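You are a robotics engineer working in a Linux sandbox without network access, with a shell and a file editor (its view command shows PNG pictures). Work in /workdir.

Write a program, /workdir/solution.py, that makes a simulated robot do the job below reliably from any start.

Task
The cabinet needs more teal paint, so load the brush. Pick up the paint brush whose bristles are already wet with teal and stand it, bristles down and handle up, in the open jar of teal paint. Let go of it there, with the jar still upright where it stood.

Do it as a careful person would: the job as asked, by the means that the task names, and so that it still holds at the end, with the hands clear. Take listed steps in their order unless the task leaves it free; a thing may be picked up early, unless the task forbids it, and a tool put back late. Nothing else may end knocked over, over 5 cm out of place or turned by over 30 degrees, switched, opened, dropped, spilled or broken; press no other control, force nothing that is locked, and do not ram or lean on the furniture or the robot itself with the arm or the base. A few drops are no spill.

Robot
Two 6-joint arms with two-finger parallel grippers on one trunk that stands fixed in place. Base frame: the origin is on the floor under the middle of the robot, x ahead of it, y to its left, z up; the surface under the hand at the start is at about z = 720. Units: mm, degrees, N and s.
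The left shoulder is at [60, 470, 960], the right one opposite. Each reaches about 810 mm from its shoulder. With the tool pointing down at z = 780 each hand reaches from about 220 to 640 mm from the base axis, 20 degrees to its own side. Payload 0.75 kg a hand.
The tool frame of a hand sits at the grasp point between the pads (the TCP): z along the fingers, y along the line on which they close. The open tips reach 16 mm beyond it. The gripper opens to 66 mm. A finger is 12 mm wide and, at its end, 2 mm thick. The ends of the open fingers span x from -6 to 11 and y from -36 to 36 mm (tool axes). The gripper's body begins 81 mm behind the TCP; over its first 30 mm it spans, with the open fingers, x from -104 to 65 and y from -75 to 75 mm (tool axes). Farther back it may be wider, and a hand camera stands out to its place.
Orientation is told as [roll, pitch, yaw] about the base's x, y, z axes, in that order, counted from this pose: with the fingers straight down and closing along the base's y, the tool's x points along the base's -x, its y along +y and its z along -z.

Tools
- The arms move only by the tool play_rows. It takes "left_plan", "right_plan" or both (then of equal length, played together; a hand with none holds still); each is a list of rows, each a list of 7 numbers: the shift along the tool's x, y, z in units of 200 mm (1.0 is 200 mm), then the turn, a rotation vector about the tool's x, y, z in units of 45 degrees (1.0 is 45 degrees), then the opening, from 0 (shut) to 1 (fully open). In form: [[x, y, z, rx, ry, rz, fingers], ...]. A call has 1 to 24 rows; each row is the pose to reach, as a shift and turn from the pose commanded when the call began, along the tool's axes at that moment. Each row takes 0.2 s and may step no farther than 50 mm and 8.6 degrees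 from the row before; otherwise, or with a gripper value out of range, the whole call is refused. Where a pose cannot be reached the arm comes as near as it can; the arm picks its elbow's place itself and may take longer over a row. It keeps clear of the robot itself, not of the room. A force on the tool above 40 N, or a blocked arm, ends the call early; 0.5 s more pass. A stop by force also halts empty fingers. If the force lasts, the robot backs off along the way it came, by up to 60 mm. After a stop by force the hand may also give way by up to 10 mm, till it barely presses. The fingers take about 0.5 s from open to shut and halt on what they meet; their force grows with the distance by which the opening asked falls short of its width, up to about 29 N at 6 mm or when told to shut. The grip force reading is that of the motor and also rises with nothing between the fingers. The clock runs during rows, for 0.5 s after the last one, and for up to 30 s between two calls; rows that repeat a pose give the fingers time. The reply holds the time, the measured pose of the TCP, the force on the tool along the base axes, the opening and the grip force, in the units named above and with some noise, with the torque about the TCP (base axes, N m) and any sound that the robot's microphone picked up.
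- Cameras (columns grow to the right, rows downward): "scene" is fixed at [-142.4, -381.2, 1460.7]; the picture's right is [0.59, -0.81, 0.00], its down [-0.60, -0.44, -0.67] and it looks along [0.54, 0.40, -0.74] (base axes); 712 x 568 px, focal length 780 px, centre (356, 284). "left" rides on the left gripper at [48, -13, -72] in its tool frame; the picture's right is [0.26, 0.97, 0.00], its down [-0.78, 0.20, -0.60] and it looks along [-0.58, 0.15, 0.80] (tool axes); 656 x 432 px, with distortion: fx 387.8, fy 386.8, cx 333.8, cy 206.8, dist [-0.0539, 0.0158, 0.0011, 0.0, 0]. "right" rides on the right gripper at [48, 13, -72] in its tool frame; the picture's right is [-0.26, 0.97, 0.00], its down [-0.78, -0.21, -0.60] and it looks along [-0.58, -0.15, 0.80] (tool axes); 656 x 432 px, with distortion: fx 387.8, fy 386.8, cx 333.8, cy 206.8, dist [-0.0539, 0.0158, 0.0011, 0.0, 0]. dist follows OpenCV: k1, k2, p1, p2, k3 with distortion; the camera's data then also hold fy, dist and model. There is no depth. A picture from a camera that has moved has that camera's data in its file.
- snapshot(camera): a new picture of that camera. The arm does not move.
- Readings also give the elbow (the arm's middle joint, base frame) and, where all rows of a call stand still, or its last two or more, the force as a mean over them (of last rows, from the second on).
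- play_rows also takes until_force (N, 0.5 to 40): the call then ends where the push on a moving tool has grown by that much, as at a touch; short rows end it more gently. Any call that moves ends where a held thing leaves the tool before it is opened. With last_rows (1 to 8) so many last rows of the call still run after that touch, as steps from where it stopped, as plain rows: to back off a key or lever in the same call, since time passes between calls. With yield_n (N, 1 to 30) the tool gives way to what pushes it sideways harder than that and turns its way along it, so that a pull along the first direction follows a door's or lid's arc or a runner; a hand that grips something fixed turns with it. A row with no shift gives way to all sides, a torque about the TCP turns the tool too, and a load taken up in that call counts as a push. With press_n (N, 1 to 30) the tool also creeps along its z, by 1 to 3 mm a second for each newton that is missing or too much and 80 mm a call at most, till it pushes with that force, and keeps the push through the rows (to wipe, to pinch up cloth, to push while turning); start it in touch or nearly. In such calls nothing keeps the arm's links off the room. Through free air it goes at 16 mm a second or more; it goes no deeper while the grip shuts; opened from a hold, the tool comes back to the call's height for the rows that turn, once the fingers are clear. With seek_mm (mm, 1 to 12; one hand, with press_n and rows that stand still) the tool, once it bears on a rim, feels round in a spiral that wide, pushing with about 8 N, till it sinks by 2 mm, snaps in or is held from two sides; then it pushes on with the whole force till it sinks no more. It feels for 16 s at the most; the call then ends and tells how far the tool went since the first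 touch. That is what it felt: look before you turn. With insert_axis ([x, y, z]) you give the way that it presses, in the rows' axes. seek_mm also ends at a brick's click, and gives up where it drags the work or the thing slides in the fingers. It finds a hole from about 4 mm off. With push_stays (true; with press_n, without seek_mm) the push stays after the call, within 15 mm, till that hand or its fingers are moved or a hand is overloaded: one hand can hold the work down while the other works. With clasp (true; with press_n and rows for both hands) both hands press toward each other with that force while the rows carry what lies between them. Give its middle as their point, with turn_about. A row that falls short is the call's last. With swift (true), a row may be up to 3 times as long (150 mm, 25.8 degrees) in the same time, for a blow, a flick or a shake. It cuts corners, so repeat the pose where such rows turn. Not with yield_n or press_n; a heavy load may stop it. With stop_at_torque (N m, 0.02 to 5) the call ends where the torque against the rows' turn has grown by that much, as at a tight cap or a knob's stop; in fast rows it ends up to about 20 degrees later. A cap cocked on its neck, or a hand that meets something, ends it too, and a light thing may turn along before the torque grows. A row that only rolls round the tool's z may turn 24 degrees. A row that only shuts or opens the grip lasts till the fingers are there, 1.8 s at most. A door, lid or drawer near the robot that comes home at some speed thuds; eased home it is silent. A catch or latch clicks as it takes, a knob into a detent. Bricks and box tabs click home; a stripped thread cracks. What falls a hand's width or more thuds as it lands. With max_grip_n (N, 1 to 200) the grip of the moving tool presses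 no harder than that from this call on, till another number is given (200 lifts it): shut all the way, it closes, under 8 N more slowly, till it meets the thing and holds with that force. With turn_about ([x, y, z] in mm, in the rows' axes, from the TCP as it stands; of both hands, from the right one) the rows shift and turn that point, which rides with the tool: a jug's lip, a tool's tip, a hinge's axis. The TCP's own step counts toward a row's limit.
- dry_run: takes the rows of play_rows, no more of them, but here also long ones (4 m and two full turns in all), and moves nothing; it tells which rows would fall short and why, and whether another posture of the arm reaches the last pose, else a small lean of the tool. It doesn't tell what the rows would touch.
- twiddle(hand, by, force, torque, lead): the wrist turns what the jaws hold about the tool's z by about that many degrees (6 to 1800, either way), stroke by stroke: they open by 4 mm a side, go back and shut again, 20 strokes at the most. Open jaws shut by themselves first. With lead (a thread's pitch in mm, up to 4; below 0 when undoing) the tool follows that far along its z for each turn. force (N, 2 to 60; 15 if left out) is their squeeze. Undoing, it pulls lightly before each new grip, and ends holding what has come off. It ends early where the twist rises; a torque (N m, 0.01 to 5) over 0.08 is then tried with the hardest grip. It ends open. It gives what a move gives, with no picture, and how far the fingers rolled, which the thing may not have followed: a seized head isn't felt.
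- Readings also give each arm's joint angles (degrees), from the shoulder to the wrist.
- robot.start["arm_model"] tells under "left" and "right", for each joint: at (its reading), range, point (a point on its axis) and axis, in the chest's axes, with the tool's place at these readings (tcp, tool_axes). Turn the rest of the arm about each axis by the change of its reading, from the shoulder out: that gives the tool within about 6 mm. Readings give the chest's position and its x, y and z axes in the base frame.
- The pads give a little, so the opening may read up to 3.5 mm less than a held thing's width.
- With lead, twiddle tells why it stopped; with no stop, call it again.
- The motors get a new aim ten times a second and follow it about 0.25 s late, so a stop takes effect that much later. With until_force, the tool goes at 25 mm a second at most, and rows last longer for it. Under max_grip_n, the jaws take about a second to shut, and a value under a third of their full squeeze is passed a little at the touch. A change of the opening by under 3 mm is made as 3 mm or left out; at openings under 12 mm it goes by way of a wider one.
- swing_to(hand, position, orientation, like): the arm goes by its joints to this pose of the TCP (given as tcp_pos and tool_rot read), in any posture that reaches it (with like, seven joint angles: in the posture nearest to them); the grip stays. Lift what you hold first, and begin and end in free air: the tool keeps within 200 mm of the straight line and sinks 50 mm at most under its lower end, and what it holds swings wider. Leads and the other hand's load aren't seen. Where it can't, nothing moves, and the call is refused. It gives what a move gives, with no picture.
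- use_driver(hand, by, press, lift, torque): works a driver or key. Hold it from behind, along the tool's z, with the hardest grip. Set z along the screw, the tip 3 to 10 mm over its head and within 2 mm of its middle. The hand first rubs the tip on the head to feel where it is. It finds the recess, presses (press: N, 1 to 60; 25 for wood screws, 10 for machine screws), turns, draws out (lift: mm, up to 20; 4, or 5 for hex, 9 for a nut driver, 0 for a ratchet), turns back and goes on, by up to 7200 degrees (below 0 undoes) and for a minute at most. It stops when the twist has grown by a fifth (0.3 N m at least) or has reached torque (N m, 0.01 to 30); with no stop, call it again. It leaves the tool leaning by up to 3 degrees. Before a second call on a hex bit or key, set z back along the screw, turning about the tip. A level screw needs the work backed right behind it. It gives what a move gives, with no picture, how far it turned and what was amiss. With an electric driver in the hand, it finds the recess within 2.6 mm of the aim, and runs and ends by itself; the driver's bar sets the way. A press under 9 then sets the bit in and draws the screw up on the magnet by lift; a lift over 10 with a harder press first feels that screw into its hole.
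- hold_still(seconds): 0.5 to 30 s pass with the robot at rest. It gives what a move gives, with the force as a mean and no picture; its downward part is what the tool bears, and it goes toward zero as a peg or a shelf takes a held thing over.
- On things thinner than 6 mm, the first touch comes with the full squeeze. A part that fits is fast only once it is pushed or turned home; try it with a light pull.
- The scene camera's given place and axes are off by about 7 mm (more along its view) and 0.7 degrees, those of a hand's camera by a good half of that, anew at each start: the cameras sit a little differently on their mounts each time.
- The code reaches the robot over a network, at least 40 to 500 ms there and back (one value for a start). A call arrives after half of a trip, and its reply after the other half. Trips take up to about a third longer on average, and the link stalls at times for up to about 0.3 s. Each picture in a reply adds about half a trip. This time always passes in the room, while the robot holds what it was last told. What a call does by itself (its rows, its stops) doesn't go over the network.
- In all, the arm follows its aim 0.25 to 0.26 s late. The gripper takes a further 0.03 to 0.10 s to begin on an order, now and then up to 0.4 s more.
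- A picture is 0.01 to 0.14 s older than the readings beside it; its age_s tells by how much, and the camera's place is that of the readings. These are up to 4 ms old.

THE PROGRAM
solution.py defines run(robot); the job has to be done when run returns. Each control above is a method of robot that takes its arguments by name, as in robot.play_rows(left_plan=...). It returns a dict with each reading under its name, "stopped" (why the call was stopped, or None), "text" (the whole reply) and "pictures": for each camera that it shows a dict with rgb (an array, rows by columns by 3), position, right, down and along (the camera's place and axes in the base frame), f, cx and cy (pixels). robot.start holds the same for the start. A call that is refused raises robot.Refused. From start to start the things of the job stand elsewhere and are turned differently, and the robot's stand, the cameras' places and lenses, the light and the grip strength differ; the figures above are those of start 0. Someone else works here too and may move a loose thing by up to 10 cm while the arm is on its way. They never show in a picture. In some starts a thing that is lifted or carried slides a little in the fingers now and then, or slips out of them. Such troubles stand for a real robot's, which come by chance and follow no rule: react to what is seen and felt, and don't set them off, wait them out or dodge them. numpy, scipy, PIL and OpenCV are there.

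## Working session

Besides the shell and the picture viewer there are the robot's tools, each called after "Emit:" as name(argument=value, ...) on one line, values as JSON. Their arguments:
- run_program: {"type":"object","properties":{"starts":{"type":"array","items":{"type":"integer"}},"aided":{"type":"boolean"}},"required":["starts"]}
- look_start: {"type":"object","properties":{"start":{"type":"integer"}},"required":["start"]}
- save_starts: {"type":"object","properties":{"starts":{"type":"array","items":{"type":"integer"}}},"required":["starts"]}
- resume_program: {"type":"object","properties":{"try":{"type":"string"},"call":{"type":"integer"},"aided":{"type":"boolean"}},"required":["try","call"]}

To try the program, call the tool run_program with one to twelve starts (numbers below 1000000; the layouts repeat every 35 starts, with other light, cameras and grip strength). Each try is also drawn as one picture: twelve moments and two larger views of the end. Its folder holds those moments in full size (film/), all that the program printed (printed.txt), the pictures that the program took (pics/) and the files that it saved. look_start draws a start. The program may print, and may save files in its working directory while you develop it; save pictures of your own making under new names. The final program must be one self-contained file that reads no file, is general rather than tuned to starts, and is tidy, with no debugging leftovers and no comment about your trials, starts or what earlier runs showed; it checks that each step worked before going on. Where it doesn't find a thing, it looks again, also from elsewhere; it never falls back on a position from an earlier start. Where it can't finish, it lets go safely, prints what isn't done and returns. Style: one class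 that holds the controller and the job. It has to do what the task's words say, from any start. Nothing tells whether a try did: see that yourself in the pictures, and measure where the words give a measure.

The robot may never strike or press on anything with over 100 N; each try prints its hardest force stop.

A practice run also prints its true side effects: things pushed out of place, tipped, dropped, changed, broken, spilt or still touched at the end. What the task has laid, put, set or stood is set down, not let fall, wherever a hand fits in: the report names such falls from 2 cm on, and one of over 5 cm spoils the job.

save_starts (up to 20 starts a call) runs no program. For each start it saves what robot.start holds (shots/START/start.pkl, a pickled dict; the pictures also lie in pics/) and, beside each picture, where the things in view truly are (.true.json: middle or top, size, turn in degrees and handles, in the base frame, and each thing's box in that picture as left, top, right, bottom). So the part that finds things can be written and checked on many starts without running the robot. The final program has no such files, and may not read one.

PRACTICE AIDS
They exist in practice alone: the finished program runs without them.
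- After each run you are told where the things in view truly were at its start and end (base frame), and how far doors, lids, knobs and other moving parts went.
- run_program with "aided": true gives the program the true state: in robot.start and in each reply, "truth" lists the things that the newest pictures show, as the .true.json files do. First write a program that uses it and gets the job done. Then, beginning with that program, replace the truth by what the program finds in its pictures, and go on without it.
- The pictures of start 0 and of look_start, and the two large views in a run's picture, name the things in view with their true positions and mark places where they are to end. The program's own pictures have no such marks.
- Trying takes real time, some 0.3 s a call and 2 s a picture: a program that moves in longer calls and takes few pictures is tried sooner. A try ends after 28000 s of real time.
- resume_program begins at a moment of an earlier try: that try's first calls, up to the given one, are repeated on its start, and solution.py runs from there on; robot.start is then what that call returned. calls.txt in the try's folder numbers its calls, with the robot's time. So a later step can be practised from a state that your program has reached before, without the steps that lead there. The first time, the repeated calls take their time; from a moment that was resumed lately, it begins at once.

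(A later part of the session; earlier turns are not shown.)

```bash
cd /workdir && cat dev/build.sh && wc -l dev/p_*.py && cat dev/p_head.py dev/p_arm.py
```

```text
cd /workdir; cat dev/p_head.py dev/p_arm.py dev/p_vision.py dev/p_plan.py dev/p_job.py > dev/core.py
if [ "$1" = final ]; then grep -v 'self\.note(' dev/core.py > solution.py; else cat dev/core.py dev/p_dev.py > solution.py; fi
  266 dev/p_arm.py
   72 dev/p_dev.py
  113 dev/p_head.py
  313 dev/p_job.py
  212 dev/p_plan.py
  269 dev/p_vision.py
 1245 total
"""Stand the teal-wet brush, bristles down, in the open jar of teal paint.

One hand takes the brush by its neck and turns it upright; the other hand's
camera watches brush and jar and guides the brush in. Lengths are in mm, angles
in degrees, poses are 4 x 4 matrices in the base frame.
"""
import itertools
from functools import partial

import cv2
import numpy as np
from scipy.spatial.transform import Rotation

TABLE_Z = 720.0
UP = np.array([0.0, 0.0, 1.0])

# Brush frame: origin at the bristle tips, x to the handle's end, z through the flat face.
BRUSH_STATIONS = [0, 48, 80, 98, 104, 110, 116, 127, 140, 160, 185, 200, 215, 224, 228]
BRUSH_HALF_WIDTHS = [21, 19.5, 18.5, 18, 15, 10.5, 8.5, 7.5, 8.3, 11, 13.3, 12.7, 10, 5.5, 1]
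BRUSH_HALF_THICKNESS = 5.5
BRUSH_AXIS_Z = TABLE_Z + 7.0
BRUSH_LENGTH = 228.0
PAINT_END, BRISTLE_END, FERRULE_END, SHOULDER_END, NECK = 27.0, 48.0, 80.0, 98.0, 130.0

# Jar frame: origin under its middle, on the table.
JAR_RADIUS, RIM_RADIUS, FOOT_RADIUS = 43.8, 42.5, 43.1
JAR_HEIGHT, JAR_FLOOR = 88.0, 3.0

# Tool frame: where the pads take the brush, and the hand as spheres (x, y, z, radius).
FINGER_CORNERS = np.array([[-6.0, 0.0, 16.0], [11.0, 0.0, 16.0]])
FINGER_SPHERES = [(x, side * y, z, r) for side in (-1, 1)
                  for x, y, z, r in ((2, 34, 6, 8), (1, 40, -20, 13), (-14, 43, -55, 14), (16, 43, -55, 14))]
BODY_SPHERES = [(x, side * y, z, r) for side in (-1, 1)
                for x, y, z, r in ((-9, 64, -92, 13), (9, 64, -92, 13), (-16, 30, -94, 15), (16, 30, -94, 15))]
BODY_SPHERES += [(54, 0, -80, 16), (-90, 0, -106, 29), (-48, 0, -118, 16),
                 (0, 0, -120, 34), (0, 0, -160, 40), (0, 0, -200, 42)]
HAND_SPHERES = np.array(FINGER_SPHERES + BODY_SPHERES, float)
CAMERA_IN_TOOL = np.array([48.0, 0.0, -72.0])
CAMERA_PITCH = 36.0
FULL_OPENING, LEAST_HELD_WIDTH = 66.0, 5.0

# The robot's own table-like base plate, and the room that the hands may use.
PLATE_LOW, PLATE_HIGH = np.array([-240.0, -600.0, 768.0]), np.array([176.0, 600.0, 827.0])
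WORK_AREA = (np.array([90.0, -480.0]), np.array([720.0, 520.0]))
HAND_X_RANGE = (-120.0, 700.0)
CARRY_Z = 985.0

# Putting the brush in: the tips' height over the jar's floor, the lean, and how far off the jar's middle
# the brush's axis passes the rim when it leans there. A steep brush stays put on the slippery floor.
HOVER_HEIGHT, MOUTH_HEIGHT = 122.0, 72.0
LEAN, RIM_CONTACT = 4.5, 28.0
RETREAT = 70.0
TOUCH_DEPTH = 6.0

# How far the held brush may be off where it is expected (its own axes): by slip, or by the arm's play alone.
SLIP_SPREAD, SWAY_SPREAD = (15, 12, 15, 4, 20, 6), (3, 4, 4, 1, 2.5, 2)

# Joints rest this far off their command (weight), give or take the dead band (friction).
JOINT_SAG = np.array([0.0, -1.35, -0.4, 0.0, 0.0, 0.0])
DEAD_BAND = np.array([0.15, 1.1, 0.45, 0.25, 0.3, 0.2])

ATTEMPTS = 8
HANDS = ("left", "right")
OTHER = {"left": "right", "right": "left"}


class Setback(Exception):
    """A step did not work; the job starts over from a fresh look."""


def turn(axis, degrees):
    """Pose that turns about x (0), y (1) or z (2)."""
    c, s = np.cos(np.radians(degrees)), np.sin(np.radians(degrees))
    i, j = (axis + 1) % 3, (axis + 2) % 3
    pose = np.eye(4)
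    pose[i, i], pose[i, j], pose[j, i], pose[j, j] = c, -s, s, c
    return pose


def shift(x=0.0, y=0.0, z=0.0):
    pose = np.eye(4)
    pose[:3, 3] = x, y, z
    return pose


def apply(pose, points):
    return np.asarray(points, float) @ pose[:3, :3].T + pose[:3, 3]


def unit(vectors):
    return vectors / (np.linalg.norm(vectors, axis=-1, keepdims=True) + 1e-9)


def heading(vector):
    return np.degrees(np.arctan2(vector[1], vector[0]))


def wrap(degrees):
    return (degrees + 180.0) % 360.0 - 180.0


def twist_between(start, end):
    """Shift and rotation vector from one pose to another, in the first one's axes."""
    step = np.linalg.inv(start) @ end
    return np.r_[step[:3, 3], Rotation.from_matrix(step[:3, :3]).as_rotvec(degrees=True)]


def twisted(pose, twist):
    step = shift(*twist[:3])
    step[:3, :3] = Rotation.from_rotvec(twist[3:], degrees=True).as_matrix()
    return pose @ step


FINGERS_DOWN = turn(1, 180)


class BrushLoader:
    """Controller and job."""

    def __init__(self, robot):
        self.robot = robot
        self.state = robot.start
        self.arms = {hand: self.read_arm(robot.start, hand) for hand in HANDS}
        self.slack = {hand: np.zeros(6) for hand in HANDS}
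        self.fingers = {hand: 1.0 for hand in HANDS}
        self.holder = None      # the hand that holds the brush
        self.in_hand = None     # the brush's pose in that hand's tool frame
        self.jar = None         # the jar's foot
        self.brush = None       # the brush's pose on the table
        self.stood = None       # the brush's pose in the jar, once it may be there
        self.table_views = []   # latest pictures that show where the table is free
        self.jar_sights = {}    # for each camera: its pose, the jar's pose as it had it, and the edges it saw
        self.tried_bearings = []

    # ------------------------------------------------------------------ arm geometry

    @staticmethod
    def read_arm(start, hand):
        model = start["arm_model"][hand]
        shoulder, elbow, wrist = np.array(model["point"])[[1, 3, 5]]
        upper = elbow - shoulder
        limits = np.delete(np.array(model["range"], float), 2, axis=0)
        limits[4, 0] = 8.0      # a bent wrist keeps the arm off its singular posture
        return {
            "shoulder": shoulder + start["chest position"],
            "lengths": [np.linalg.norm(link) for link in (upper, wrist - elbow, model["tcp"] - wrist)],
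            "crank": np.degrees(np.arccos(unit(upper)[2])) - model["at"][1],
            "sign": np.sign(model["axis"][0][2]),
            "limits": limits,
        }

    def forward(self, hand, joints):
        """Tool pose and elbow position at these joint angles."""
        arm = self.arms[hand]
        (upper, fore, tool), sign = arm["lengths"], arm["sign"]
        elbow = (shift(*arm["shoulder"]) @ turn(2, sign * joints[0])
                 @ turn(1, joints[1] + arm["crank"]) @ shift(z=upper))
        pose = (elbow @ turn(1, joints[2] - arm["crank"]) @ shift(z=fore) @ turn(2, sign * joints[3])
                @ turn(1, joints[4]) @ turn(2, sign * joints[5]) @ shift(z=tool))
        return pose, elbow[:3, 3]

    def inverse(self, hand, pose):
        """Joint angles for a tool pose, elbow up; they may lie outside the joints' ranges."""
        arm = self.arms[hand]
        (upper, fore, tool), sign = arm["lengths"], arm["sign"]
        wrist = pose[:3, 3] - tool * pose[:3, 2] - arm["shoulder"]
        bend = np.arccos(np.clip((wrist @ wrist - upper ** 2 - fore ** 2) / (2 * upper * fore), -1, 1))
        if bend < 0.1:
            return np.full(6, 999.0)
        lean = np.degrees(np.arctan2(np.hypot(*wrist[:2]), wrist[2])
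                          - np.arctan2(fore * np.sin(bend), upper + fore * np.cos(bend)))
        rest = (turn(2, heading(wrist)) @ turn(1, lean + np.degrees(bend))).T @ pose
        return np.array([sign * heading(wrist), lean - arm["crank"], np.degrees(bend) + arm["crank"],
                         sign * heading(rest[:2, 2]), np.degrees(np.arccos(np.clip(rest[2, 2], -1, 1))),
                         sign * heading([-rest[2, 0], rest[2, 1]])])

    def joint_room(self, hand, pose):
        """Degrees left to the nearest joint limit; the shoulder's count double, as it moves least."""
        joints, limits = self.inverse(hand, pose), self.arms[hand]["limits"]
        return (np.minimum(joints - limits[:, 0], limits[:, 1] - joints) * [1, 2, 1, 1, 1, 1]).min()

    def spheres(self, hand, pose):
        """Hand, forearm and upper arm as rows of x, y, z, radius."""
        _, elbow = self.forward(hand, self.inverse(hand, pose))
        own = apply(pose, HAND_SPHERES[:, :3])
        links = np.r_[np.linspace(own[-1], elbow, 7)[1:], np.linspace(elbow, self.arms[hand]["shoulder"], 6)[1:]]
        return np.r_[np.c_[own, HAND_SPHERES[:, 3]], np.c_[links, np.full(len(links), 36.0)]]

    @staticmethod
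    def brush_spheres(pose):
        stations = np.arange(10.0, BRUSH_LENGTH, 21.0)
        return np.c_[apply(pose, stations[:, None] * [1, 0, 0]),
                     np.interp(stations, BRUSH_STATIONS, BRUSH_HALF_WIDTHS)]

    @staticmethod
    def gap_between(first, second):
        distance = np.linalg.norm(first[:, None, :3] - second[None, :, :3], axis=-1)
        return (distance - first[:, None, 3] - second[None, :, 3]).min()

    @staticmethod
    def gap_to_plate(spheres):
        outside = np.maximum(np.maximum(PLATE_LOW - spheres[:, :3], spheres[:, :3] - PLATE_HIGH), 0)
        return (np.linalg.norm(outside, axis=1) - spheres[:, 3]).min()

    def gap_to_jar(self, spheres):
        if self.jar is None:
            return np.inf
        aside = np.linalg.norm(spheres[:, :2] - self.jar[:2], axis=1) - JAR_RADIUS - 2
        above = spheres[:, 2] - TABLE_Z - JAR_HEIGHT
        return (np.hypot(np.maximum(aside, 0), np.maximum(above, 0)) - spheres[:, 3]).min()

    def clearance(self, hand, pose, obstacles=None):
        """Least gap of the arm to table clutter, jar, robot and `obstacles` (spheres)."""
        arm = self.spheres(hand, pose)
        own, body = arm[:len(HAND_SPHERES)], arm[len(FINGER_SPHERES):]
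        turrets = np.array([[*(self.arms[side]["shoulder"] - drop * UP), 75.0]
                            for side in HANDS for drop in (30, 100)])
        gaps = [self.gap_to_plate(arm), self.gap_to_jar(arm),
                (body[:, 2] - body[:, 3]).min() - TABLE_Z - 22,
                self.gap_between(own, np.r_[turrets, arm[-5:]]),
                (own[:, 0] - own[:, 3]).min() - HAND_X_RANGE[0], HAND_X_RANGE[1] - (own[:, 0] + own[:, 3]).max()]
        if obstacles is not None:
            gaps.append(self.gap_between(arm, obstacles) - 25)
        return min(gaps)

    def fits(self, hand, poses, obstacles=None, room=6.0, gap=12.0):
        return all(self.joint_room(hand, pose) >= room and self.clearance(hand, pose, obstacles) >= gap
                   for pose in poses)

    def in_the_way(self, hand):
        """Spheres of the other arm, and of the brush if that arm holds it or it stands in the jar."""
        other = OTHER[hand]
        brush = self.pose(other) @ self.in_hand if self.holder == other else self.stood
        spheres = self.spheres(other, self.pose(other))
        return spheres if brush is None else np.r_[spheres, self.brush_spheres(brush)]

    # ------------------------------------------------------------------ paths

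    @staticmethod
    def line(start, end, step=25.0, step_degrees=6.0):
        """Poses along the straight line and the shortest turn, without the start."""
        twist = twist_between(start, end)
        count = int(max(np.linalg.norm(twist[:3]) / step, np.linalg.norm(twist[3:]) / step_degrees)) + 1
        return [twisted(start, twist * k / count) for k in range(1, count + 1)]

    def paths(self, hand, start, end):
        """Ways to a pose: straight; straight, but turning as the joints would; by the joints alone."""
        yield self.line(start, end)
        first, last = self.inverse(hand, start), self.inverse(hand, end)
        count = int(max(np.abs(last - first).max() / 5, np.linalg.norm((end - start)[:3, 3]) / 22)) + 1
        swing = [self.forward(hand, joints)[0] for joints in np.linspace(first, last, count + 1)[1:]]
        yield list(self.placed(swing, np.linspace(start[:3, 3], end[:3, 3], count + 1)[1:]))
        yield swing

    def leg(self, hand, start, end, obstacles, lowest):
        """The first of these ways that is smooth for the joints and keeps clear of everything, or None."""
        room = min(2.0, self.joint_room(hand, start) - 1)
        gap = min(15.0, self.clearance(hand, start, obstacles) - 3, self.clearance(hand, end, obstacles) - 3)
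        lowest = min(lowest, start[2, 3] - 5, end[2, 3] - 5)
        for path in self.paths(hand, start, end):
            joints = np.array([self.inverse(hand, pose) for pose in [start] + path])
            if (np.abs(np.diff(joints, axis=0)).max() < 14 and min(pose[2, 3] for pose in path) >= lowest
                    and self.fits(hand, path, obstacles, room, gap)):
                return path
        return None

    def route(self, hand, start, end, obstacles, lowest=CARRY_Z - 20):
        """A path that goes up, across and down as far as it has to, or None."""
        def raised(pose, height):
            return shift(z=max(0.0, height - pose[2, 3])) @ pose

        detours = [[raised(start, height), raised(end, height)] for height in (lowest + 10, 1060, 1140)]
        if min(start[2, 3], end[2, 3]) > 890:
            detours += [[raised(start, lowest + 10)], [raised(end, lowest + 10)], []]
        detours.append([raised(start, CARRY_Z), self.parking_pose(hand), raised(end, CARRY_Z)])
        for detour in detours:
            stops = [start] + [pose for pose in detour if not np.allclose(pose, start) and not np.allclose(pose, end)]
            if not self.fits(hand, stops[1:], obstacles, 2.0, 5.0):
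                continue
            legs = [self.leg(hand, here, there, obstacles, lowest) for here, there in zip(stops, stops[1:] + [end])]
            if all(legs):
                return sum(legs, [])
        return None

    def parking_pose(self, hand):
        x, y, z = self.arms[hand]["shoulder"]
        return shift(x + 250, y * 0.9, z + 120) @ FINGERS_DOWN

    # ------------------------------------------------------------------ moving

    def pose(self, hand):
        pose = shift(*self.state[hand + "_tcp_pos"])
        pose[:3, :3] = Rotation.from_euler("xyz", self.state[hand + "_tool_rot"], degrees=True).as_matrix()
        return pose @ FINGERS_DOWN

    def opening(self, hand):
        return self.state[hand + "_opening"]

    def play(self, hand, twists, **options):
        rows = [[*(twist[:3] / 200), *(twist[3:] / 45), self.fingers[hand]] for twist in twists]
        try:
            self.state = self.robot.play_rows(**{hand + "_plan": np.array(rows).tolist()}, **options)
        except self.robot.Refused as refusal:
            raise Setback(f"a move was refused ({refusal})") from None
        if self.holder == hand and self.opening(hand) < LEAST_HELD_WIDTH:
            self.holder = None
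            raise Setback("the brush slipped out of the fingers")

    def follow(self, hand, path, **options):
        """Go along a path, leading each joint by its dead band; tells whether it ran to its end."""
        joints, slack = self.inverse(hand, self.pose(hand)), self.slack[hand]
        aims = [self.forward(hand, joints + JOINT_SAG + slack)[0]]
        first = joints
        for pose in path:
            before, joints = joints, self.inverse(hand, pose)
            if np.abs(joints - before).max() > 40:
                raise Setback("a pose is out of the arm's reach")
            slack = np.clip(slack + 5 * (joints - before), -DEAD_BAND, DEAD_BAND)
            aims += self.line(aims[-1], self.forward(hand, joints + JOINT_SAG + slack)[0], 45.0, 8.0)
        done, base = True, 0
        while done and base < len(aims) - 1:
            chunk = [twist_between(aims[base], aim) for aim in aims[base + 1:base + 25]]
            turned = np.array([np.linalg.norm(twist[3:]) for twist in chunk])
            chunk = chunk[:max(1, int(np.cumprod(turned < 120).sum()))]
            self.play(hand, chunk, **options)
            base += len(chunk)
            done = not self.state["stopped"] and "out of reach" not in self.state["text"]
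        reached = self.inverse(hand, self.pose(hand))
        lagging = np.where(np.abs(reached - first) < 0.5, joints - reached, 0)
        self.slack[hand] = np.clip(slack + lagging, -DEAD_BAND, DEAD_BAND)
        self.note("follow", hand, path[-1], len(path))
        return done

    def move(self, hand, path):
        if not self.follow(hand, path):
            raise Setback(f"the {hand} arm did not get through ({self.state['stopped'] or 'out of reach'})")

    def ease_off(self, hand, push):
        """Take back a part of the command (base frame) that the hand could not follow."""
        rows = int(np.linalg.norm(push) / 20) + 1
        self.play(hand, np.linspace(0, np.r_[-push @ self.pose(hand)[:3, :3], 0, 0, 0], rows + 1)[1:])

    def settle(self, hand, target, point=(0, 0, 0), tolerance=2.5, step=25.0):
        """Go straight to a pose and correct until `point` (tool frame) is within the tolerance."""
        push = np.zeros(3)
        for _ in range(4):
            self.move(hand, self.line(self.pose(hand), target, step))
            if np.linalg.norm(apply(self.pose(hand), point) - apply(target, point)) < tolerance:
                return
            push += (target - self.pose(hand))[:3, 3]
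            if np.linalg.norm(push) > 25 or (push[2] < -5 and self.state[hand + "_force"][2] > 16):
                self.ease_off(hand, push)
                raise Setback(f"something is in the {hand} hand's way")

    def touch_down(self, hand, target):
        """Go down until the hand or its load rests on something at about `target`, and take the push off."""
        beyond = shift(z=-TOUCH_DEPTH) @ target
        if self.follow(hand, self.line(self.pose(hand), beyond, 4.0)):
            excess = max(0.0, self.state[hand + "_force"][2] - 8) / 3
            self.ease_off(hand, (beyond - self.pose(hand))[:3, 3] - (2 + excess) * UP)
            self.note("follow", hand, target, 0)

    def travel(self, hand, target, lowest=CARRY_Z - 20):
        path = self.route(hand, self.pose(hand), target, self.in_the_way(hand), lowest)
        if path is None:
            raise Setback(f"there is no clear way for the {hand} arm")
        self.move(hand, path)

    def park(self, hand):
        if np.linalg.norm((self.pose(hand) - self.parking_pose(hand))[:3, 3]) > 30:
            self.travel(hand, self.parking_pose(hand))

    def set_fingers(self, hand, opening, rows=3):
        self.fingers[hand] = float(np.clip(opening / FULL_OPENING, 0, 1))
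        self.play(hand, [np.zeros(6)] * rows)

    def look(self, camera):
        return self.make_view(camera, self.robot.snapshot(camera=camera)["pictures"][camera])
```

```bash
cd /workdir && cat dev/p_vision.py
```

```text
    # ------------------------------------------------------------------ pictures

    @staticmethod
    def make_view(name, picture):
        """A picture as camera pose, lens and maps of warmth (wood > 0 > teal) and darkness."""
        rgb = cv2.GaussianBlur(picture["rgb"].astype(np.float32), (0, 0), 0.7)
        light = rgb.sum(axis=2)
        grey = (light > 300) & (light < 720) & (np.ptp(rgb, axis=2) < 0.08 * light)
        if grey.any():
            rgb /= 3 * np.median(rgb[grey] / light[grey][:, None], axis=0)
        warmth = (rgb[..., 0] - rgb[..., 2]) / np.maximum(light, 330)
        axes = np.array([picture["right"], picture["down"], picture["along"]], float).T
        pose = shift(*picture["position"])
        pose[:3, :3] = Rotation.from_matrix(axes).as_matrix()
        return {
            "name": name, "pose": pose, "warmth": warmth,
            "height_error": 9.0 if name == "scene" else 14.0,
            "angle_error": 0.7 if name == "scene" else 4.0,
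            "hidden": (light < 270) & (np.abs(warmth) < 0.05),
            "focal": np.array([picture["f"], picture.get("fy", picture["f"])]),
            "centre": np.array([picture["cx"], picture["cy"]]) - 0.5,
            "radial": np.asarray(picture.get("dist", (0.0, 0.0)))[:2],
        }

    @staticmethod
    def project(view, points):
        local = (points - view["pose"][:3, 3]) @ view["pose"][:3, :3]
        flat = local[..., :2] / np.maximum(local[..., 2:], 1.0)
        r2 = np.minimum((flat ** 2).sum(axis=-1, keepdims=True), 2.0)
        k1, k2 = view["radial"]
        return flat * (1 + r2 * (k1 + r2 * k2)) * view["focal"] + view["centre"]

    def sample(self, view, points):
        """Warmth at these points, and whether they are in the picture and not behind the robot."""
        height, width = view["warmth"].shape
        pixel = np.rint(self.project(view, points)).astype(int)
        col, row = pixel[..., 0].clip(0, width - 1), pixel[..., 1].clip(0, height - 1)
        inside = (col == pixel[..., 0]) & (row == pixel[..., 1])
        return view["warmth"][row, col], inside & ~view["hidden"][row, col]

    @staticmethod
    def share(values, seen, doubt):
        """Mean over the seen samples, drawn towards `doubt` where few are seen."""
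        weight = np.where(seen, 1.0, 0.15)
        return (np.where(seen, values, doubt) * weight).sum(axis=-1) / weight.sum(axis=-1)

    # ------------------------------------------------------------------ how the things look

    @staticmethod
    def brush_outline(poses, eye, stations, sides):
        """Points of the brush's outline as seen from `eye`, and the outward way there."""
        axis, across, tip = poses[..., None, :3, 0], poses[..., None, :3, 1], poses[..., None, :3, 3]
        outward = unit(np.cross(axis, tip - eye))
        facing = np.tanh(8 * (outward * across).sum(axis=-1, keepdims=True))
        half = np.interp(stations, BRUSH_STATIONS, BRUSH_HALF_WIDTHS)[:, None]
        round_part = np.minimum(half, BRUSH_HALF_THICKNESS)
        reach = (half - round_part) * facing * across + round_part * outward
        return tip + stations[:, None] * axis + sides[:, None] * reach, outward

    def brush_score(self, view, poses, lowest=0.0):
        """How much each pose shows teal tips, bare bristles, a ferrule and a wooden handle (0 to 1).

        What lies nearer to the tips than station `lowest` is left out, as hidden in the jar.
        """
        eye = view["pose"][:3, 3]

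        def part(stations, sides, beyond=0.0):
            stations, sides = np.array(list(itertools.product(stations, sides)), float).T
            points, outward = self.brush_outline(poses, eye, stations, sides)
            warmth, seen = self.sample(view, points + beyond * sides[:, None] * outward)
            return warmth, seen & (stations >= lowest)

        def wooden(warmth):
            return np.clip((warmth - 0.015) / 0.03, 0, 1)

        paint, seen_paint = part((6, 12, 18), (-0.7, 0, 0.7))
        bristle, seen_bristle = part((35, 42), (-0.7, -0.25, 0.25, 0.7))
        ferrule, seen_ferrule = part((56, 64, 72), (-0.6, 0, 0.6))
        shoulder, seen_shoulder = part((86, 92, 98), (-0.7, 0, 0.7))
        handle, seen_handle = part(range(125, 222, 12), (-0.5, 0.5))
        beside, seen_beside = part((38, 90, 120, 140, 160, 180, 200, 220), (-1, 1), 7.0)
        parts = [(PAINT_END, np.clip(-paint / 0.12, 0, 1), seen_paint, 0.7),
                 (BRISTLE_END, np.clip(bristle / 0.08, 0, 1), seen_bristle, 0.7),
                 (FERRULE_END, 1 - np.clip((np.abs(ferrule) - 0.04) / 0.04, 0, 1), seen_ferrule, 0.8),
                 (SHOULDER_END, wooden(shoulder), seen_shoulder, 0.6),
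                 (BRUSH_LENGTH, wooden(handle), seen_handle, 0.6),
                 (BRUSH_LENGTH, 1 - 0.7 * wooden(beside), seen_beside, 0.9)]
        return np.prod([self.share(*looks) for end, *looks in parts if end > lowest], axis=0)

    def brush_edges(self, pose, eye, lowest=0.0):
        """Edge points, their tangents, their outward ways and the sign of the warmth inside."""
        axis, across, face = pose[:3, :3].T
        stations = np.repeat(np.r_[4:23:4, 32:46:3, 84:225:4], 2).astype(float)
        sides = np.resize([-1.0, 1.0], len(stations))
        points, outward = self.brush_outline(pose, eye, stations, sides)
        ahead, _ = self.brush_outline(pose, eye, stations + 2, sides)
        edges = [(points, ahead - points, sides[:, None] * outward, np.sign(stations - PAINT_END))]
        near_face = face * np.tanh(4 * unit(eye - pose[:3, 3]) @ face) * BRUSH_HALF_THICKNESS
        for station, way, sign, half, lift in ((1.0, -1, -1, 14, 0), (PAINT_END, -1, 1, 14, 1),
                                               (BRISTLE_END, 1, 1, 13, 1), (FERRULE_END, -1, 1, 13, 1),
                                               (BRUSH_LENGTH - 0.5, 1, 1, 1, 0)):
            line = pose[:3, 3] + station * axis + lift * near_face + np.linspace(-half, half, 5)[:, None] * across
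            edges.append((line, np.tile(across, (5, 1)), np.tile(way * axis, (5, 1)), np.full(5, sign)))
        columns = [np.concatenate(column) for column in zip(*edges)]
        shown = (columns[0] - pose[:3, 3]) @ axis > lowest - 1
        return [column[shown] for column in columns]

    @staticmethod
    def jar_outline(eyes, count, grow=0.0):
        """Closed outline in the jar's frame as seen from `eyes`: far rim, side, near foot, side."""
        bearing = np.arctan2(eyes[..., 1:2], eyes[..., 0:1])
        distance = np.hypot(eyes[..., 0:1], eyes[..., 1:2])
        tangent = np.arccos(np.minimum(JAR_RADIUS / (distance + 1e-9), 0.99))
        arc, side = np.linspace(-1, 1, 2 * count), np.linspace(12, 60, count)
        ones = np.ones(count)
        angle = bearing + np.concatenate([np.pi + arc * (np.pi - tangent), -tangent * ones,
                                          arc * tangent, tangent * ones], axis=-1)
        radius = grow + np.repeat([RIM_RADIUS, JAR_RADIUS, FOOT_RADIUS, JAR_RADIUS], [2 * count, count] * 2)
        height = np.r_[np.full(2 * count, JAR_HEIGHT - 0.5 + grow), side[::-1],
                       np.full(2 * count, JAR_FLOOR - 0.6 * grow), side]
        return np.stack([radius * np.cos(angle), radius * np.sin(angle), height + 0 * angle], axis=-1)

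    def jar_score(self, view, poses):
        """How much each upright pose shows a teal rim, foot and sides with no teal around them (0 to 1)."""
        feet = poses[:, None, :3, 3]
        eyes = view["pose"][:3, 3] - poses[:, :3, 3]
        angle = np.linspace(0, 2 * np.pi, 20, endpoint=False)
        circle = np.c_[np.cos(angle), np.sin(angle), 0 * angle]

        def teal(points):
            warmth, seen = self.sample(view, feet + points)
            return np.clip((-warmth - 0.02) / 0.06, 0, 1), np.clip((warmth - 0.02) / 0.02, 0, 1), seen

        paint, label, seen = teal(self.jar_outline(eyes, 6, -2.5))
        around, _, _ = teal(self.jar_outline(eyes, 6, 3.5))
        rim_edge, body_edge = slice(0, 12), slice(12, None)
        border = paint * (1 - around)
        rim = self.share(border[:, rim_edge], seen[:, rim_edge], 0.0)
        body = self.share(np.maximum(border, 0.6 * label)[:, body_edge], seen[:, body_edge], 0.2)
        ring = teal((RIM_RADIUS - 1) * circle + (JAR_HEIGHT - 1) * UP)[0].mean(axis=-1)
        mouth = teal(30 * circle + JAR_HEIGHT * UP)[0].mean(axis=-1)
        return rim * (0.2 + 0.8 * body) * ring * (0.7 + 0.3 * mouth) * np.minimum(1, seen.mean(axis=-1) / 0.6)

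    def jar_edges(self, pose, eye):
        """Like brush_edges; along the sides the edge is either teal paint or the warm label."""
        points = apply(pose, self.jar_outline(apply(np.linalg.inv(pose), eye), 14))
        tangents = np.concatenate([np.gradient(run, axis=0) for run in np.split(points, [28, 42, 70])])
        outward = points - apply(pose, [0, 0, JAR_HEIGHT / 2])
        order = np.r_[0:84, 28:42, 70:84]
        return points[order], tangents[order], outward[order], np.where(np.arange(len(order)) < 84, -1, 1)

    # ------------------------------------------------------------------ fitting a thing to pictures

    def match_edges(self, view, edges, pose, reach_mm):
        """Seek the model's edges in the picture; gives model points, image normals and found offsets."""
        eye = view["pose"][:3, 3]
        points, tangents, outward, signs = edges(pose, eye)
        pixels = self.project(view, points)
        along = unit(self.project(view, points + unit(tangents)) - pixels)
        normals = np.c_[-along[:, 1], along[:, 0]]
        normals *= np.sign(((self.project(view, points + unit(outward)) - pixels) * normals).sum(1))[:, None]
        reach = int(max(3, reach_mm * view["focal"][0] / np.linalg.norm(points.mean(axis=0) - eye)))
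        steps = np.arange(-reach - 2, reach + 3)
        lines = (pixels[:, None] + steps[:, None] * normals[:, None]).astype(np.float32)
        profile = cv2.remap(view["warmth"], lines[..., 0], lines[..., 1], cv2.INTER_LINEAR,
                            borderMode=cv2.BORDER_REPLICATE) * signs[:, None]
        drop = profile[:, :-2] - profile[:, 2:]
        inner, peaks = profile[:, :-4], drop[:, 1:-1]
        usable = (peaks >= drop[:, :-2]) & (peaks >= drop[:, 2:]) & (peaks > 0.012) & (inner > 0.02)
        merit = np.where(usable, np.sqrt(np.abs(peaks)) / (1 + (steps[2:-2] / reach) ** 2), 0)
        best, index = merit.argmax(axis=1), np.arange(len(points))
        before, at, after = (drop[index, best + k] for k in range(3))
        offsets = steps[best + 2] + 0.5 * (after - before) / np.maximum(2 * at - before - after, 1e-6)
        size = np.array(view["warmth"].shape[::-1])
        found = (merit.max(axis=1) > 0) & ((pixels > 3) & (pixels < size - 4)).all(axis=1)
        targets = (pixels * normals).sum(axis=1) + offsets
        return view, apply(np.linalg.inv(pose), points[found]), normals[found], targets[found]

    def solve_pose(self, matches, pose, prior, spread, scale, centre=np.eye(4)):
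        """Robust least squares on matched edges, held near `prior`; also gives how many edges agree."""
        def misses(candidate):
            return np.concatenate([(self.project(view, apply(candidate, points)) * normals).sum(axis=1) - targets
                                   for view, points, normals, targets in matches])

        def residuals(candidate):
            return np.r_[misses(candidate), twist_between(prior @ centre, candidate @ centre) / spread]

        for _ in range(6):
            error = residuals(pose)
            slopes = np.array([residuals(twisted(pose, 0.01 * step)) - error for step in np.eye(6)]).T / 0.01
            weights = np.r_[0.3 / (1 + (error[:-6] / scale) ** 2), np.ones(6)]
            weighted = slopes.T * weights
            pose = twisted(pose, -np.linalg.solve(weighted @ slopes, weighted @ error))
        return pose, int((np.abs(misses(pose)) < 1.5).sum())

    def fit(self, view, edges, pose, spread):
        prior, agreeing = pose, 0
        for reach_mm, scale in ((6, 3.0), (4.5, 2.0), (3, 1.2), (2.5, 0.8)):
            matches = [self.match_edges(view, edges, pose, reach_mm)]
            pose, agreeing = self.solve_pose(matches, pose, prior, np.array(spread, float), scale)
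        return pose, agreeing

    @staticmethod
    def best_pose(score, view, poses):
        if not len(poses):
            return None, 0.0
        scores = np.concatenate([score(view, poses[k:k + 4000]) for k in range(0, len(poses), 4000)])
        return poses[scores.argmax()], float(scores.max())

    @staticmethod
    def grid(low, high, step, z):
        xs, ys = np.meshgrid(np.arange(low[0], high[0], step), np.arange(low[1], high[1], step))
        return np.c_[xs.ravel(), ys.ravel(), np.full(xs.size, z)]

    @staticmethod
    def placed(turns, positions):
        poses = np.array(np.broadcast_to(turns, (len(positions), 4, 4)))
        poses[:, :3, 3] = positions
        return poses

    @staticmethod
    def agrees(view, pose, place):
        """Whether a thing seen at `pose` may be at `place`, given how far the camera's aim can be off."""
        distance = np.linalg.norm(place - view["pose"][:3, 3])
        return np.linalg.norm(pose[:2, 3] - place[:2]) < 8 + distance * np.radians(1.6 * view["angle_error"])

    def find_jar(self, view, near=None, within=140.0):
        """Pose of the jar as this view has it, and how many edges agree; where expected, it may be half hidden."""
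        low, high = WORK_AREA if near is None else (near[:2] - within, near[:2] + within)
        levels = np.arange(-2.4, 2.5, 0.6) * view["height_error"]
        feet = np.concatenate([self.grid(low, high, 3.0, TABLE_Z + level) for level in levels])
        for x, y in ((0, 1), (0, -1), (1, 0), (-1, 0)):
            spokes = [[x * radius, y * radius, JAR_HEIGHT - 2] for radius in (35, 39, 43)]
            feet = feet[self.sample(view, feet[:, None] + spokes)[0].min(axis=1) < -0.03]
        pose, score = self.best_pose(self.jar_score, view, self.placed(np.eye(4), feet))
        self.note("jar", view, pose, score)
        expected = score > 0 and near is not None and self.agrees(view, pose, near)
        if score < (0.25 if expected else 0.42):
            return None, 0
        height, tilt = view["height_error"], view["angle_error"]
        pose, agreeing = self.fit(view, self.jar_edges, pose, (30, 30, height, tilt, tilt, 0.01))
        self.note("jarfit", view, pose, agreeing)
        return (pose, agreeing) if agreeing >= 36 else (None, 0)

    def find_lying_brush(self, view, near=None, within=150.0):
        """Pose of the wet brush on the table as this view has it, or None."""
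        low, high = WORK_AREA if near is None else (near[:2] - within, near[:2] + within)
        levels = np.arange(-2, 3) * view["height_error"]
        spots = np.concatenate([self.grid(low, high, 5.0, BRUSH_AXIS_Z + level) for level in levels])
        warmth, seen = self.sample(view, spots)
        spots = spots[seen & (warmth > 0.06)]
        poses = []
        for yaw in range(0, 360, 4):
            turned = turn(2, yaw)
            tips = spots - (PAINT_END + BRISTLE_END) / 2 * turned[:3, 0]
            warmth, seen = self.sample(view, tips + PAINT_END / 2 * turned[:3, 0])
            poses.append(self.placed(turned, tips[seen & (warmth < -0.08)]))
        return self.confirm_lying_brush(view, np.concatenate(poses), 0.45, 45)

    def confirm_lying_brush(self, view, poses, least_score, least_edges):
        pose, score = self.best_pose(self.brush_score, view, poses)
        self.note("brush", view, pose, score)
        if score < least_score:
            return None
        height, tilt = view["height_error"], view["angle_error"]
        pose, agreeing = self.fit(view, self.brush_edges, pose, (30, 30, height, tilt, tilt, 10))
        self.note("brushfit", view, pose, agreeing)
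        return pose if agreeing >= least_edges else None
```

```bash
cd /workdir && cat dev/p_plan.py
```

```text
    # ------------------------------------------------------------------ planning

    @staticmethod
    def lying(point, yaw, station=NECK):
        """Pose of a brush that lies level with that station at `point`; its handle points along `yaw`."""
        return shift(*point) @ turn(2, yaw) @ shift(x=-station)

    def on_table(self, pose):
        neck = apply(pose, [NECK, 0, 0])
        return self.lying([*neck[:2], BRUSH_AXIS_Z], heading(pose[:3, 0]))

    def standing(self, bearing, height, lean=LEAN, gap=None):
        """Pose of the brush over the jar's floor, leaning towards `bearing`: in the middle, or `gap` from the rim."""
        offset = 0.0 if gap is None else RIM_CONTACT - gap - (JAR_HEIGHT - JAR_FLOOR) * np.tan(np.radians(lean))
        return shift(*self.jar) @ turn(2, bearing) @ shift(offset, 0, JAR_FLOOR + height) @ turn(1, lean - 90)

    @staticmethod
    def grip(station, tilt, roll, side):
        """Tool pose in the lying brush's frame with the fingertips on the table.

        With a positive tilt the fingers point towards the bristles; `side` turns the hand half round.
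        """
        turned = turn(0, roll) @ turn(1, tilt) @ FINGERS_DOWN @ turn(2, side)
        tips = apply(turned, FINGER_CORNERS)
        lowest = tips[tips[:, 2].argmin()]
        pad = tips.mean(axis=0) - 3 * turned[:3, 2]
        drop = lowest[2] - 10 * abs(np.sin(np.radians(roll)))
        return shift(station - pad[0], -pad[1], TABLE_Z - BRUSH_AXIS_Z - drop) @ turned

    def first_lift(self, brush, grip):
        """Tool poses that take the brush off the table and out from under the base plate."""
        spheres = self.brush_spheres(brush)
        out = max(0.0, PLATE_HIGH[0] + 15 - (spheres[:, 0] - spheres[:, 3]).min())
        return [shift(z=22) @ brush @ grip, shift(out, 0, 22) @ brush @ grip]

    def lift_poses(self, hand, brush, grip):
        """Tool poses on up to carrying height, nearer to the shoulder if the reach asks for it; or None."""
        poses = self.first_lift(brush, grip)
        poses.append(shift(z=60) @ poses[-1])
        inward = unit((self.arms[hand]["shoulder"] - poses[-1][:3, 3]) * [1, 1, 0])
        for pull in (0, 40, 80):
            top = shift(*(pull * inward + (CARRY_Z - poses[-1][2, 3]) * UP)) @ poses[-1]
            if self.can_carry(hand, poses + [top], grip):
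                return poses + [top]
        return None

    def watching_pose(self, target, bearing, slope, distance):
        """Tool pose whose camera looks at `target` along `bearing`, `slope` degrees off straight down."""
        turned = turn(2, bearing) @ turn(1, CAMERA_PITCH - slope) @ FINGERS_DOWN
        sight = apply(turned @ turn(1, -CAMERA_PITCH), UP)
        return shift(*(target - distance * sight - apply(turned, CAMERA_IN_TOOL))) @ turned

    def grasp_quality(self, hand, brush, grip, gap):
        """How much room a grasp has for joints and hand, with the pose to look from first; None if too little."""
        grasp = brush @ grip
        poses = [grasp] + [shift(z=height) @ grasp for height in (30, 60, 100)]
        if not self.fits(hand, poses, room=7.0, gap=gap):
            return None
        bearing = heading(np.cross(grasp[:3, 1], UP))
        middle = apply(brush, [BRUSH_LENGTH / 2, 0, 0])
        for slope, distance in itertools.product((10, 25, -5, 40, 50), (270, 330)):
            outlook = self.watching_pose(middle, bearing, slope, distance)
            if (outlook[2, 3] > TABLE_Z + JAR_HEIGHT + 45 and self.fits(hand, [outlook])
                    and self.leg(hand, outlook, poses[-1], None, 0.0)):
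                room, clear = self.joint_room(hand, grasp), min(self.clearance(hand, pose) for pose in poses)
                return min(room, 25) + min(clear, 30), outlook
        return None

    def insertion_poses(self, bearing, in_hand):
        """Tool poses over the jar, at rest in it and drawn back from the brush."""
        to_tool = np.linalg.inv(in_hand)
        rest = self.standing(bearing, 0, gap=0.0) @ to_tool
        return [self.standing(bearing, HOVER_HEIGHT) @ to_tool, self.standing(bearing, 0) @ to_tool,
                rest, rest @ shift(z=-RETREAT)]

    def bearings(self, hand, in_hand, start):
        """Directions in which this hand can lean the brush in the jar, as (quality, bearing), best first."""
        options = []
        for bearing in range(0, 360, 15):
            poses = self.insertion_poses(bearing, in_hand)
            room = min(self.joint_room(hand, pose) for pose in poses)
            if room >= 9 and self.fits(hand, poses):
                swing = np.abs(self.inverse(hand, poses[0]) - self.inverse(hand, start))[3:].max()
                clear = min(self.clearance(hand, pose) for pose in poses)
                options.append((min(room, 30) + min(clear, 25) - swing / 12, bearing))
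        return sorted(options, reverse=True)

    def lookouts(self, watcher, obstacles, blockers):
        """Poses from which a hand sees the jar and what is over it past the blockers: (direction, distance, pose)."""
        over_jar = self.jar + np.outer([JAR_HEIGHT, 135, 175, 215], UP)
        found = []
        for direction in range(0, 360, 10):
            foot = self.jar - JAR_RADIUS * turn(2, direction)[:3, 0] + 10 * UP
            for slope, distance in ((68, 350), (58, 330), (68, 290), (48, 340), (62, 420), (50, 420), (62, 510)):
                pose = self.watching_pose(self.jar + 140 * UP, direction, slope, distance)
                if not self.fits(watcher, [pose], obstacles, gap=15.0):
                    continue
                rays = np.linspace(np.r_[over_jar, [foot]], apply(pose, CAMERA_IN_TOOL), 24).reshape(-1, 3)
                rays = np.c_[rays, np.zeros(len(rays))]
                if self.gap_between(rays, blockers) > 10 and self.gap_to_plate(rays) > 5:
                    found.append((direction, distance, pose))
                    break
        return found

    def lookout_pair(self, holder, bearing, in_hand):
        """Two lookouts well apart that the other hand can reach, or None.

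        The first shows the brush's flat face; the last, where the hand stays, shows its lean.
        """
        def alike(one, other):
            return abs(np.cos(np.radians(one - other)))

        watcher, poses = OTHER[holder], self.insertion_poses(bearing, in_hand)
        working = [self.spheres(holder, pose) for pose in poses]
        obstacles = np.concatenate(working + [self.brush_spheres(poses[0] @ in_hand)])
        blockers = np.concatenate([spheres[len(FINGER_SPHERES):] for spheres in working[:3]])
        from_scene = heading(self.jar - self.robot.start["pictures"]["scene"]["position"])
        pairs = []
        for first, last in itertools.permutations(self.lookouts(watcher, obstacles, blockers), 2):
            apart = abs(wrap(first[0] - last[0]))
            if 20 <= apart <= 120:
                quality = (min(apart, 60) / 40 - apart / 300 - max(first[1], 350) / 300 - max(last[1], 350) / 150
                           + min(alike(first[0], bearing), 0.7) - abs(alike(last[0], bearing) - 0.55)
                           - alike(last[0], from_scene) / 2)
                pairs.append((quality, [first[2], last[2]]))
        for _, pair in sorted(pairs, key=lambda option: -option[0])[:5]:
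            stops = [self.parking_pose(watcher), *pair, self.parking_pose(watcher)]
            if all(self.route(watcher, here, there, obstacles) for here, there in zip(stops, stops[1:])):
                return pair
        return None

    def plan_insertion(self, hand, in_hand, start, bearings):
        """The first of these bearings to which the brush can be carried and watched, with its lookouts; or None."""
        parked = self.spheres(OTHER[hand], self.parking_pose(OTHER[hand]))
        for _, bearing in bearings[:6]:
            if self.route(hand, start, self.insertion_poses(bearing, in_hand)[0], parked):
                pair = self.lookout_pair(hand, bearing, in_hand)
                if pair:
                    return bearing, pair
        return None

    def plan_grasp(self, brush, gap=12.0):
        """Hand, grip, outlook and lift of the best grasp from which the brush can be stood in the jar, or None."""
        options = []
        for hand, side, tilt, roll in itertools.product(HANDS, (0, 180), (25, 20, 15, 10), (0, -8, 8)):
            grip = self.grip(NECK, tilt, roll, side)
            grasp = self.grasp_quality(hand, brush, grip, gap)
            lift = grasp and self.lift_poses(hand, brush, grip)
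            bearings = lift and self.bearings(hand, np.linalg.inv(grip), lift[-1])
            if bearings:
                quality = grasp[0] + bearings[0][0] + tilt / 2 - 3 * abs(roll) - side / 20
                options.append((quality, hand, grip, grasp[1], lift, bearings))
        for _, hand, grip, outlook, lift, bearings in sorted(options, key=lambda option: -option[0]):
            if self.plan_insertion(hand, np.linalg.inv(grip), lift[-1], bearings):
                return hand, grip, outlook, lift
        return None

    def can_carry(self, hand, poses, grip):
        """Whether arm and brush pass along these poses."""
        path = [pose for start, end in zip(poses, poses[1:]) for pose in self.line(start, end, 40.0, 15.0)]
        brush = np.concatenate([self.brush_spheres(pose @ np.linalg.inv(grip)) for pose in path])
        return (self.gap_to_jar(brush) > min(8.0, self.gap_to_jar(self.brush_spheres(self.brush)) - 2)
                and self.fits(hand, path, room=4.0, gap=5.0))

    def is_free(self, brush):
        """Whether a recent picture shows bare table, or just the wet brush, all over this footprint."""
        patch = apply(brush, self.grid((-20, -40), (BRUSH_LENGTH + 21, 41), 10.0, -5.0))
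        own = apply(np.linalg.inv(self.brush), patch)
        free = (np.abs(own[:, 1]) < 42) & (np.abs(own[:, 0] - BRUSH_LENGTH / 2) < BRUSH_LENGTH / 2 + 22)
        for view in self.table_views:
            warmth, seen = self.sample(view, patch)
            free |= seen & (np.abs(warmth) < 0.04)
        return free.mean() > 0.97

    def free_spots(self):
        """Places on the table near the brush's own where it could lie, nearest first."""
        neck, yaw = apply(self.brush, [NECK, 0, 0]), heading(self.brush[:3, 0])
        moves = itertools.product((0, 45, 90, 135, -45, -90), (0, 50, -50, 100, -100), (0, 30, -30, 60, -60))
        for dx, dy, turned in sorted(moves, key=lambda move: np.hypot(*move[:2]) + abs(move[2])):
            spot = self.lying(neck + [dx, dy, 0], yaw + turned)
            spheres = self.brush_spheres(spot)
            if (spheres[:, 0].min() > PLATE_HIGH[0] + 25 and self.gap_to_jar(spheres) > 45
                    and apply(spot, [NECK, 0, 0])[0] > PLATE_HIGH[0] + 115 and self.is_free(spot)):
                yield spot

    def plan_shunt(self, gap):
        """For a brush that lies awkwardly: hand, grip, outlook and the way to a better spot, or None."""
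        options = []
        for hand, side, station, tilt, roll in itertools.product(
                HANDS, (0, 180), (NECK, 89.0, 64.0, 185.0), (0, 15, -15, -28, 28), (0, -10, 10, -20, 20)):
            grip = self.grip(station, tilt, roll, side)
            grasp = self.grasp_quality(hand, self.brush, grip, gap)
            if grasp:
                quality = grasp[0] - abs(roll) - abs(tilt) / 5 - abs(station - 110) / 4
                options.append((quality, hand, grip, grasp[1]))
        options.sort(key=lambda option: -option[0])
        for spot in itertools.islice(self.free_spots(), 12 if options else 0):
            if self.plan_grasp(spot, 22.0):
                for _, hand, grip, outlook in options:
                    way = self.first_lift(self.brush, grip) + [shift(z=30) @ spot @ grip, spot @ grip]
                    if self.can_carry(hand, way, grip):
                        return hand, grip, outlook, way
        return None

    def plan_pick(self):
        """Hand, grip, outlook, and the way to carry the brush: up, or first to a better spot on the table."""
        for gap in (12.0, 5.0):
            plan = self.plan_grasp(self.brush, gap) or self.plan_shunt(gap)
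            if plan:
                return plan
        raise Setback("neither hand can take the brush where it lies")
```

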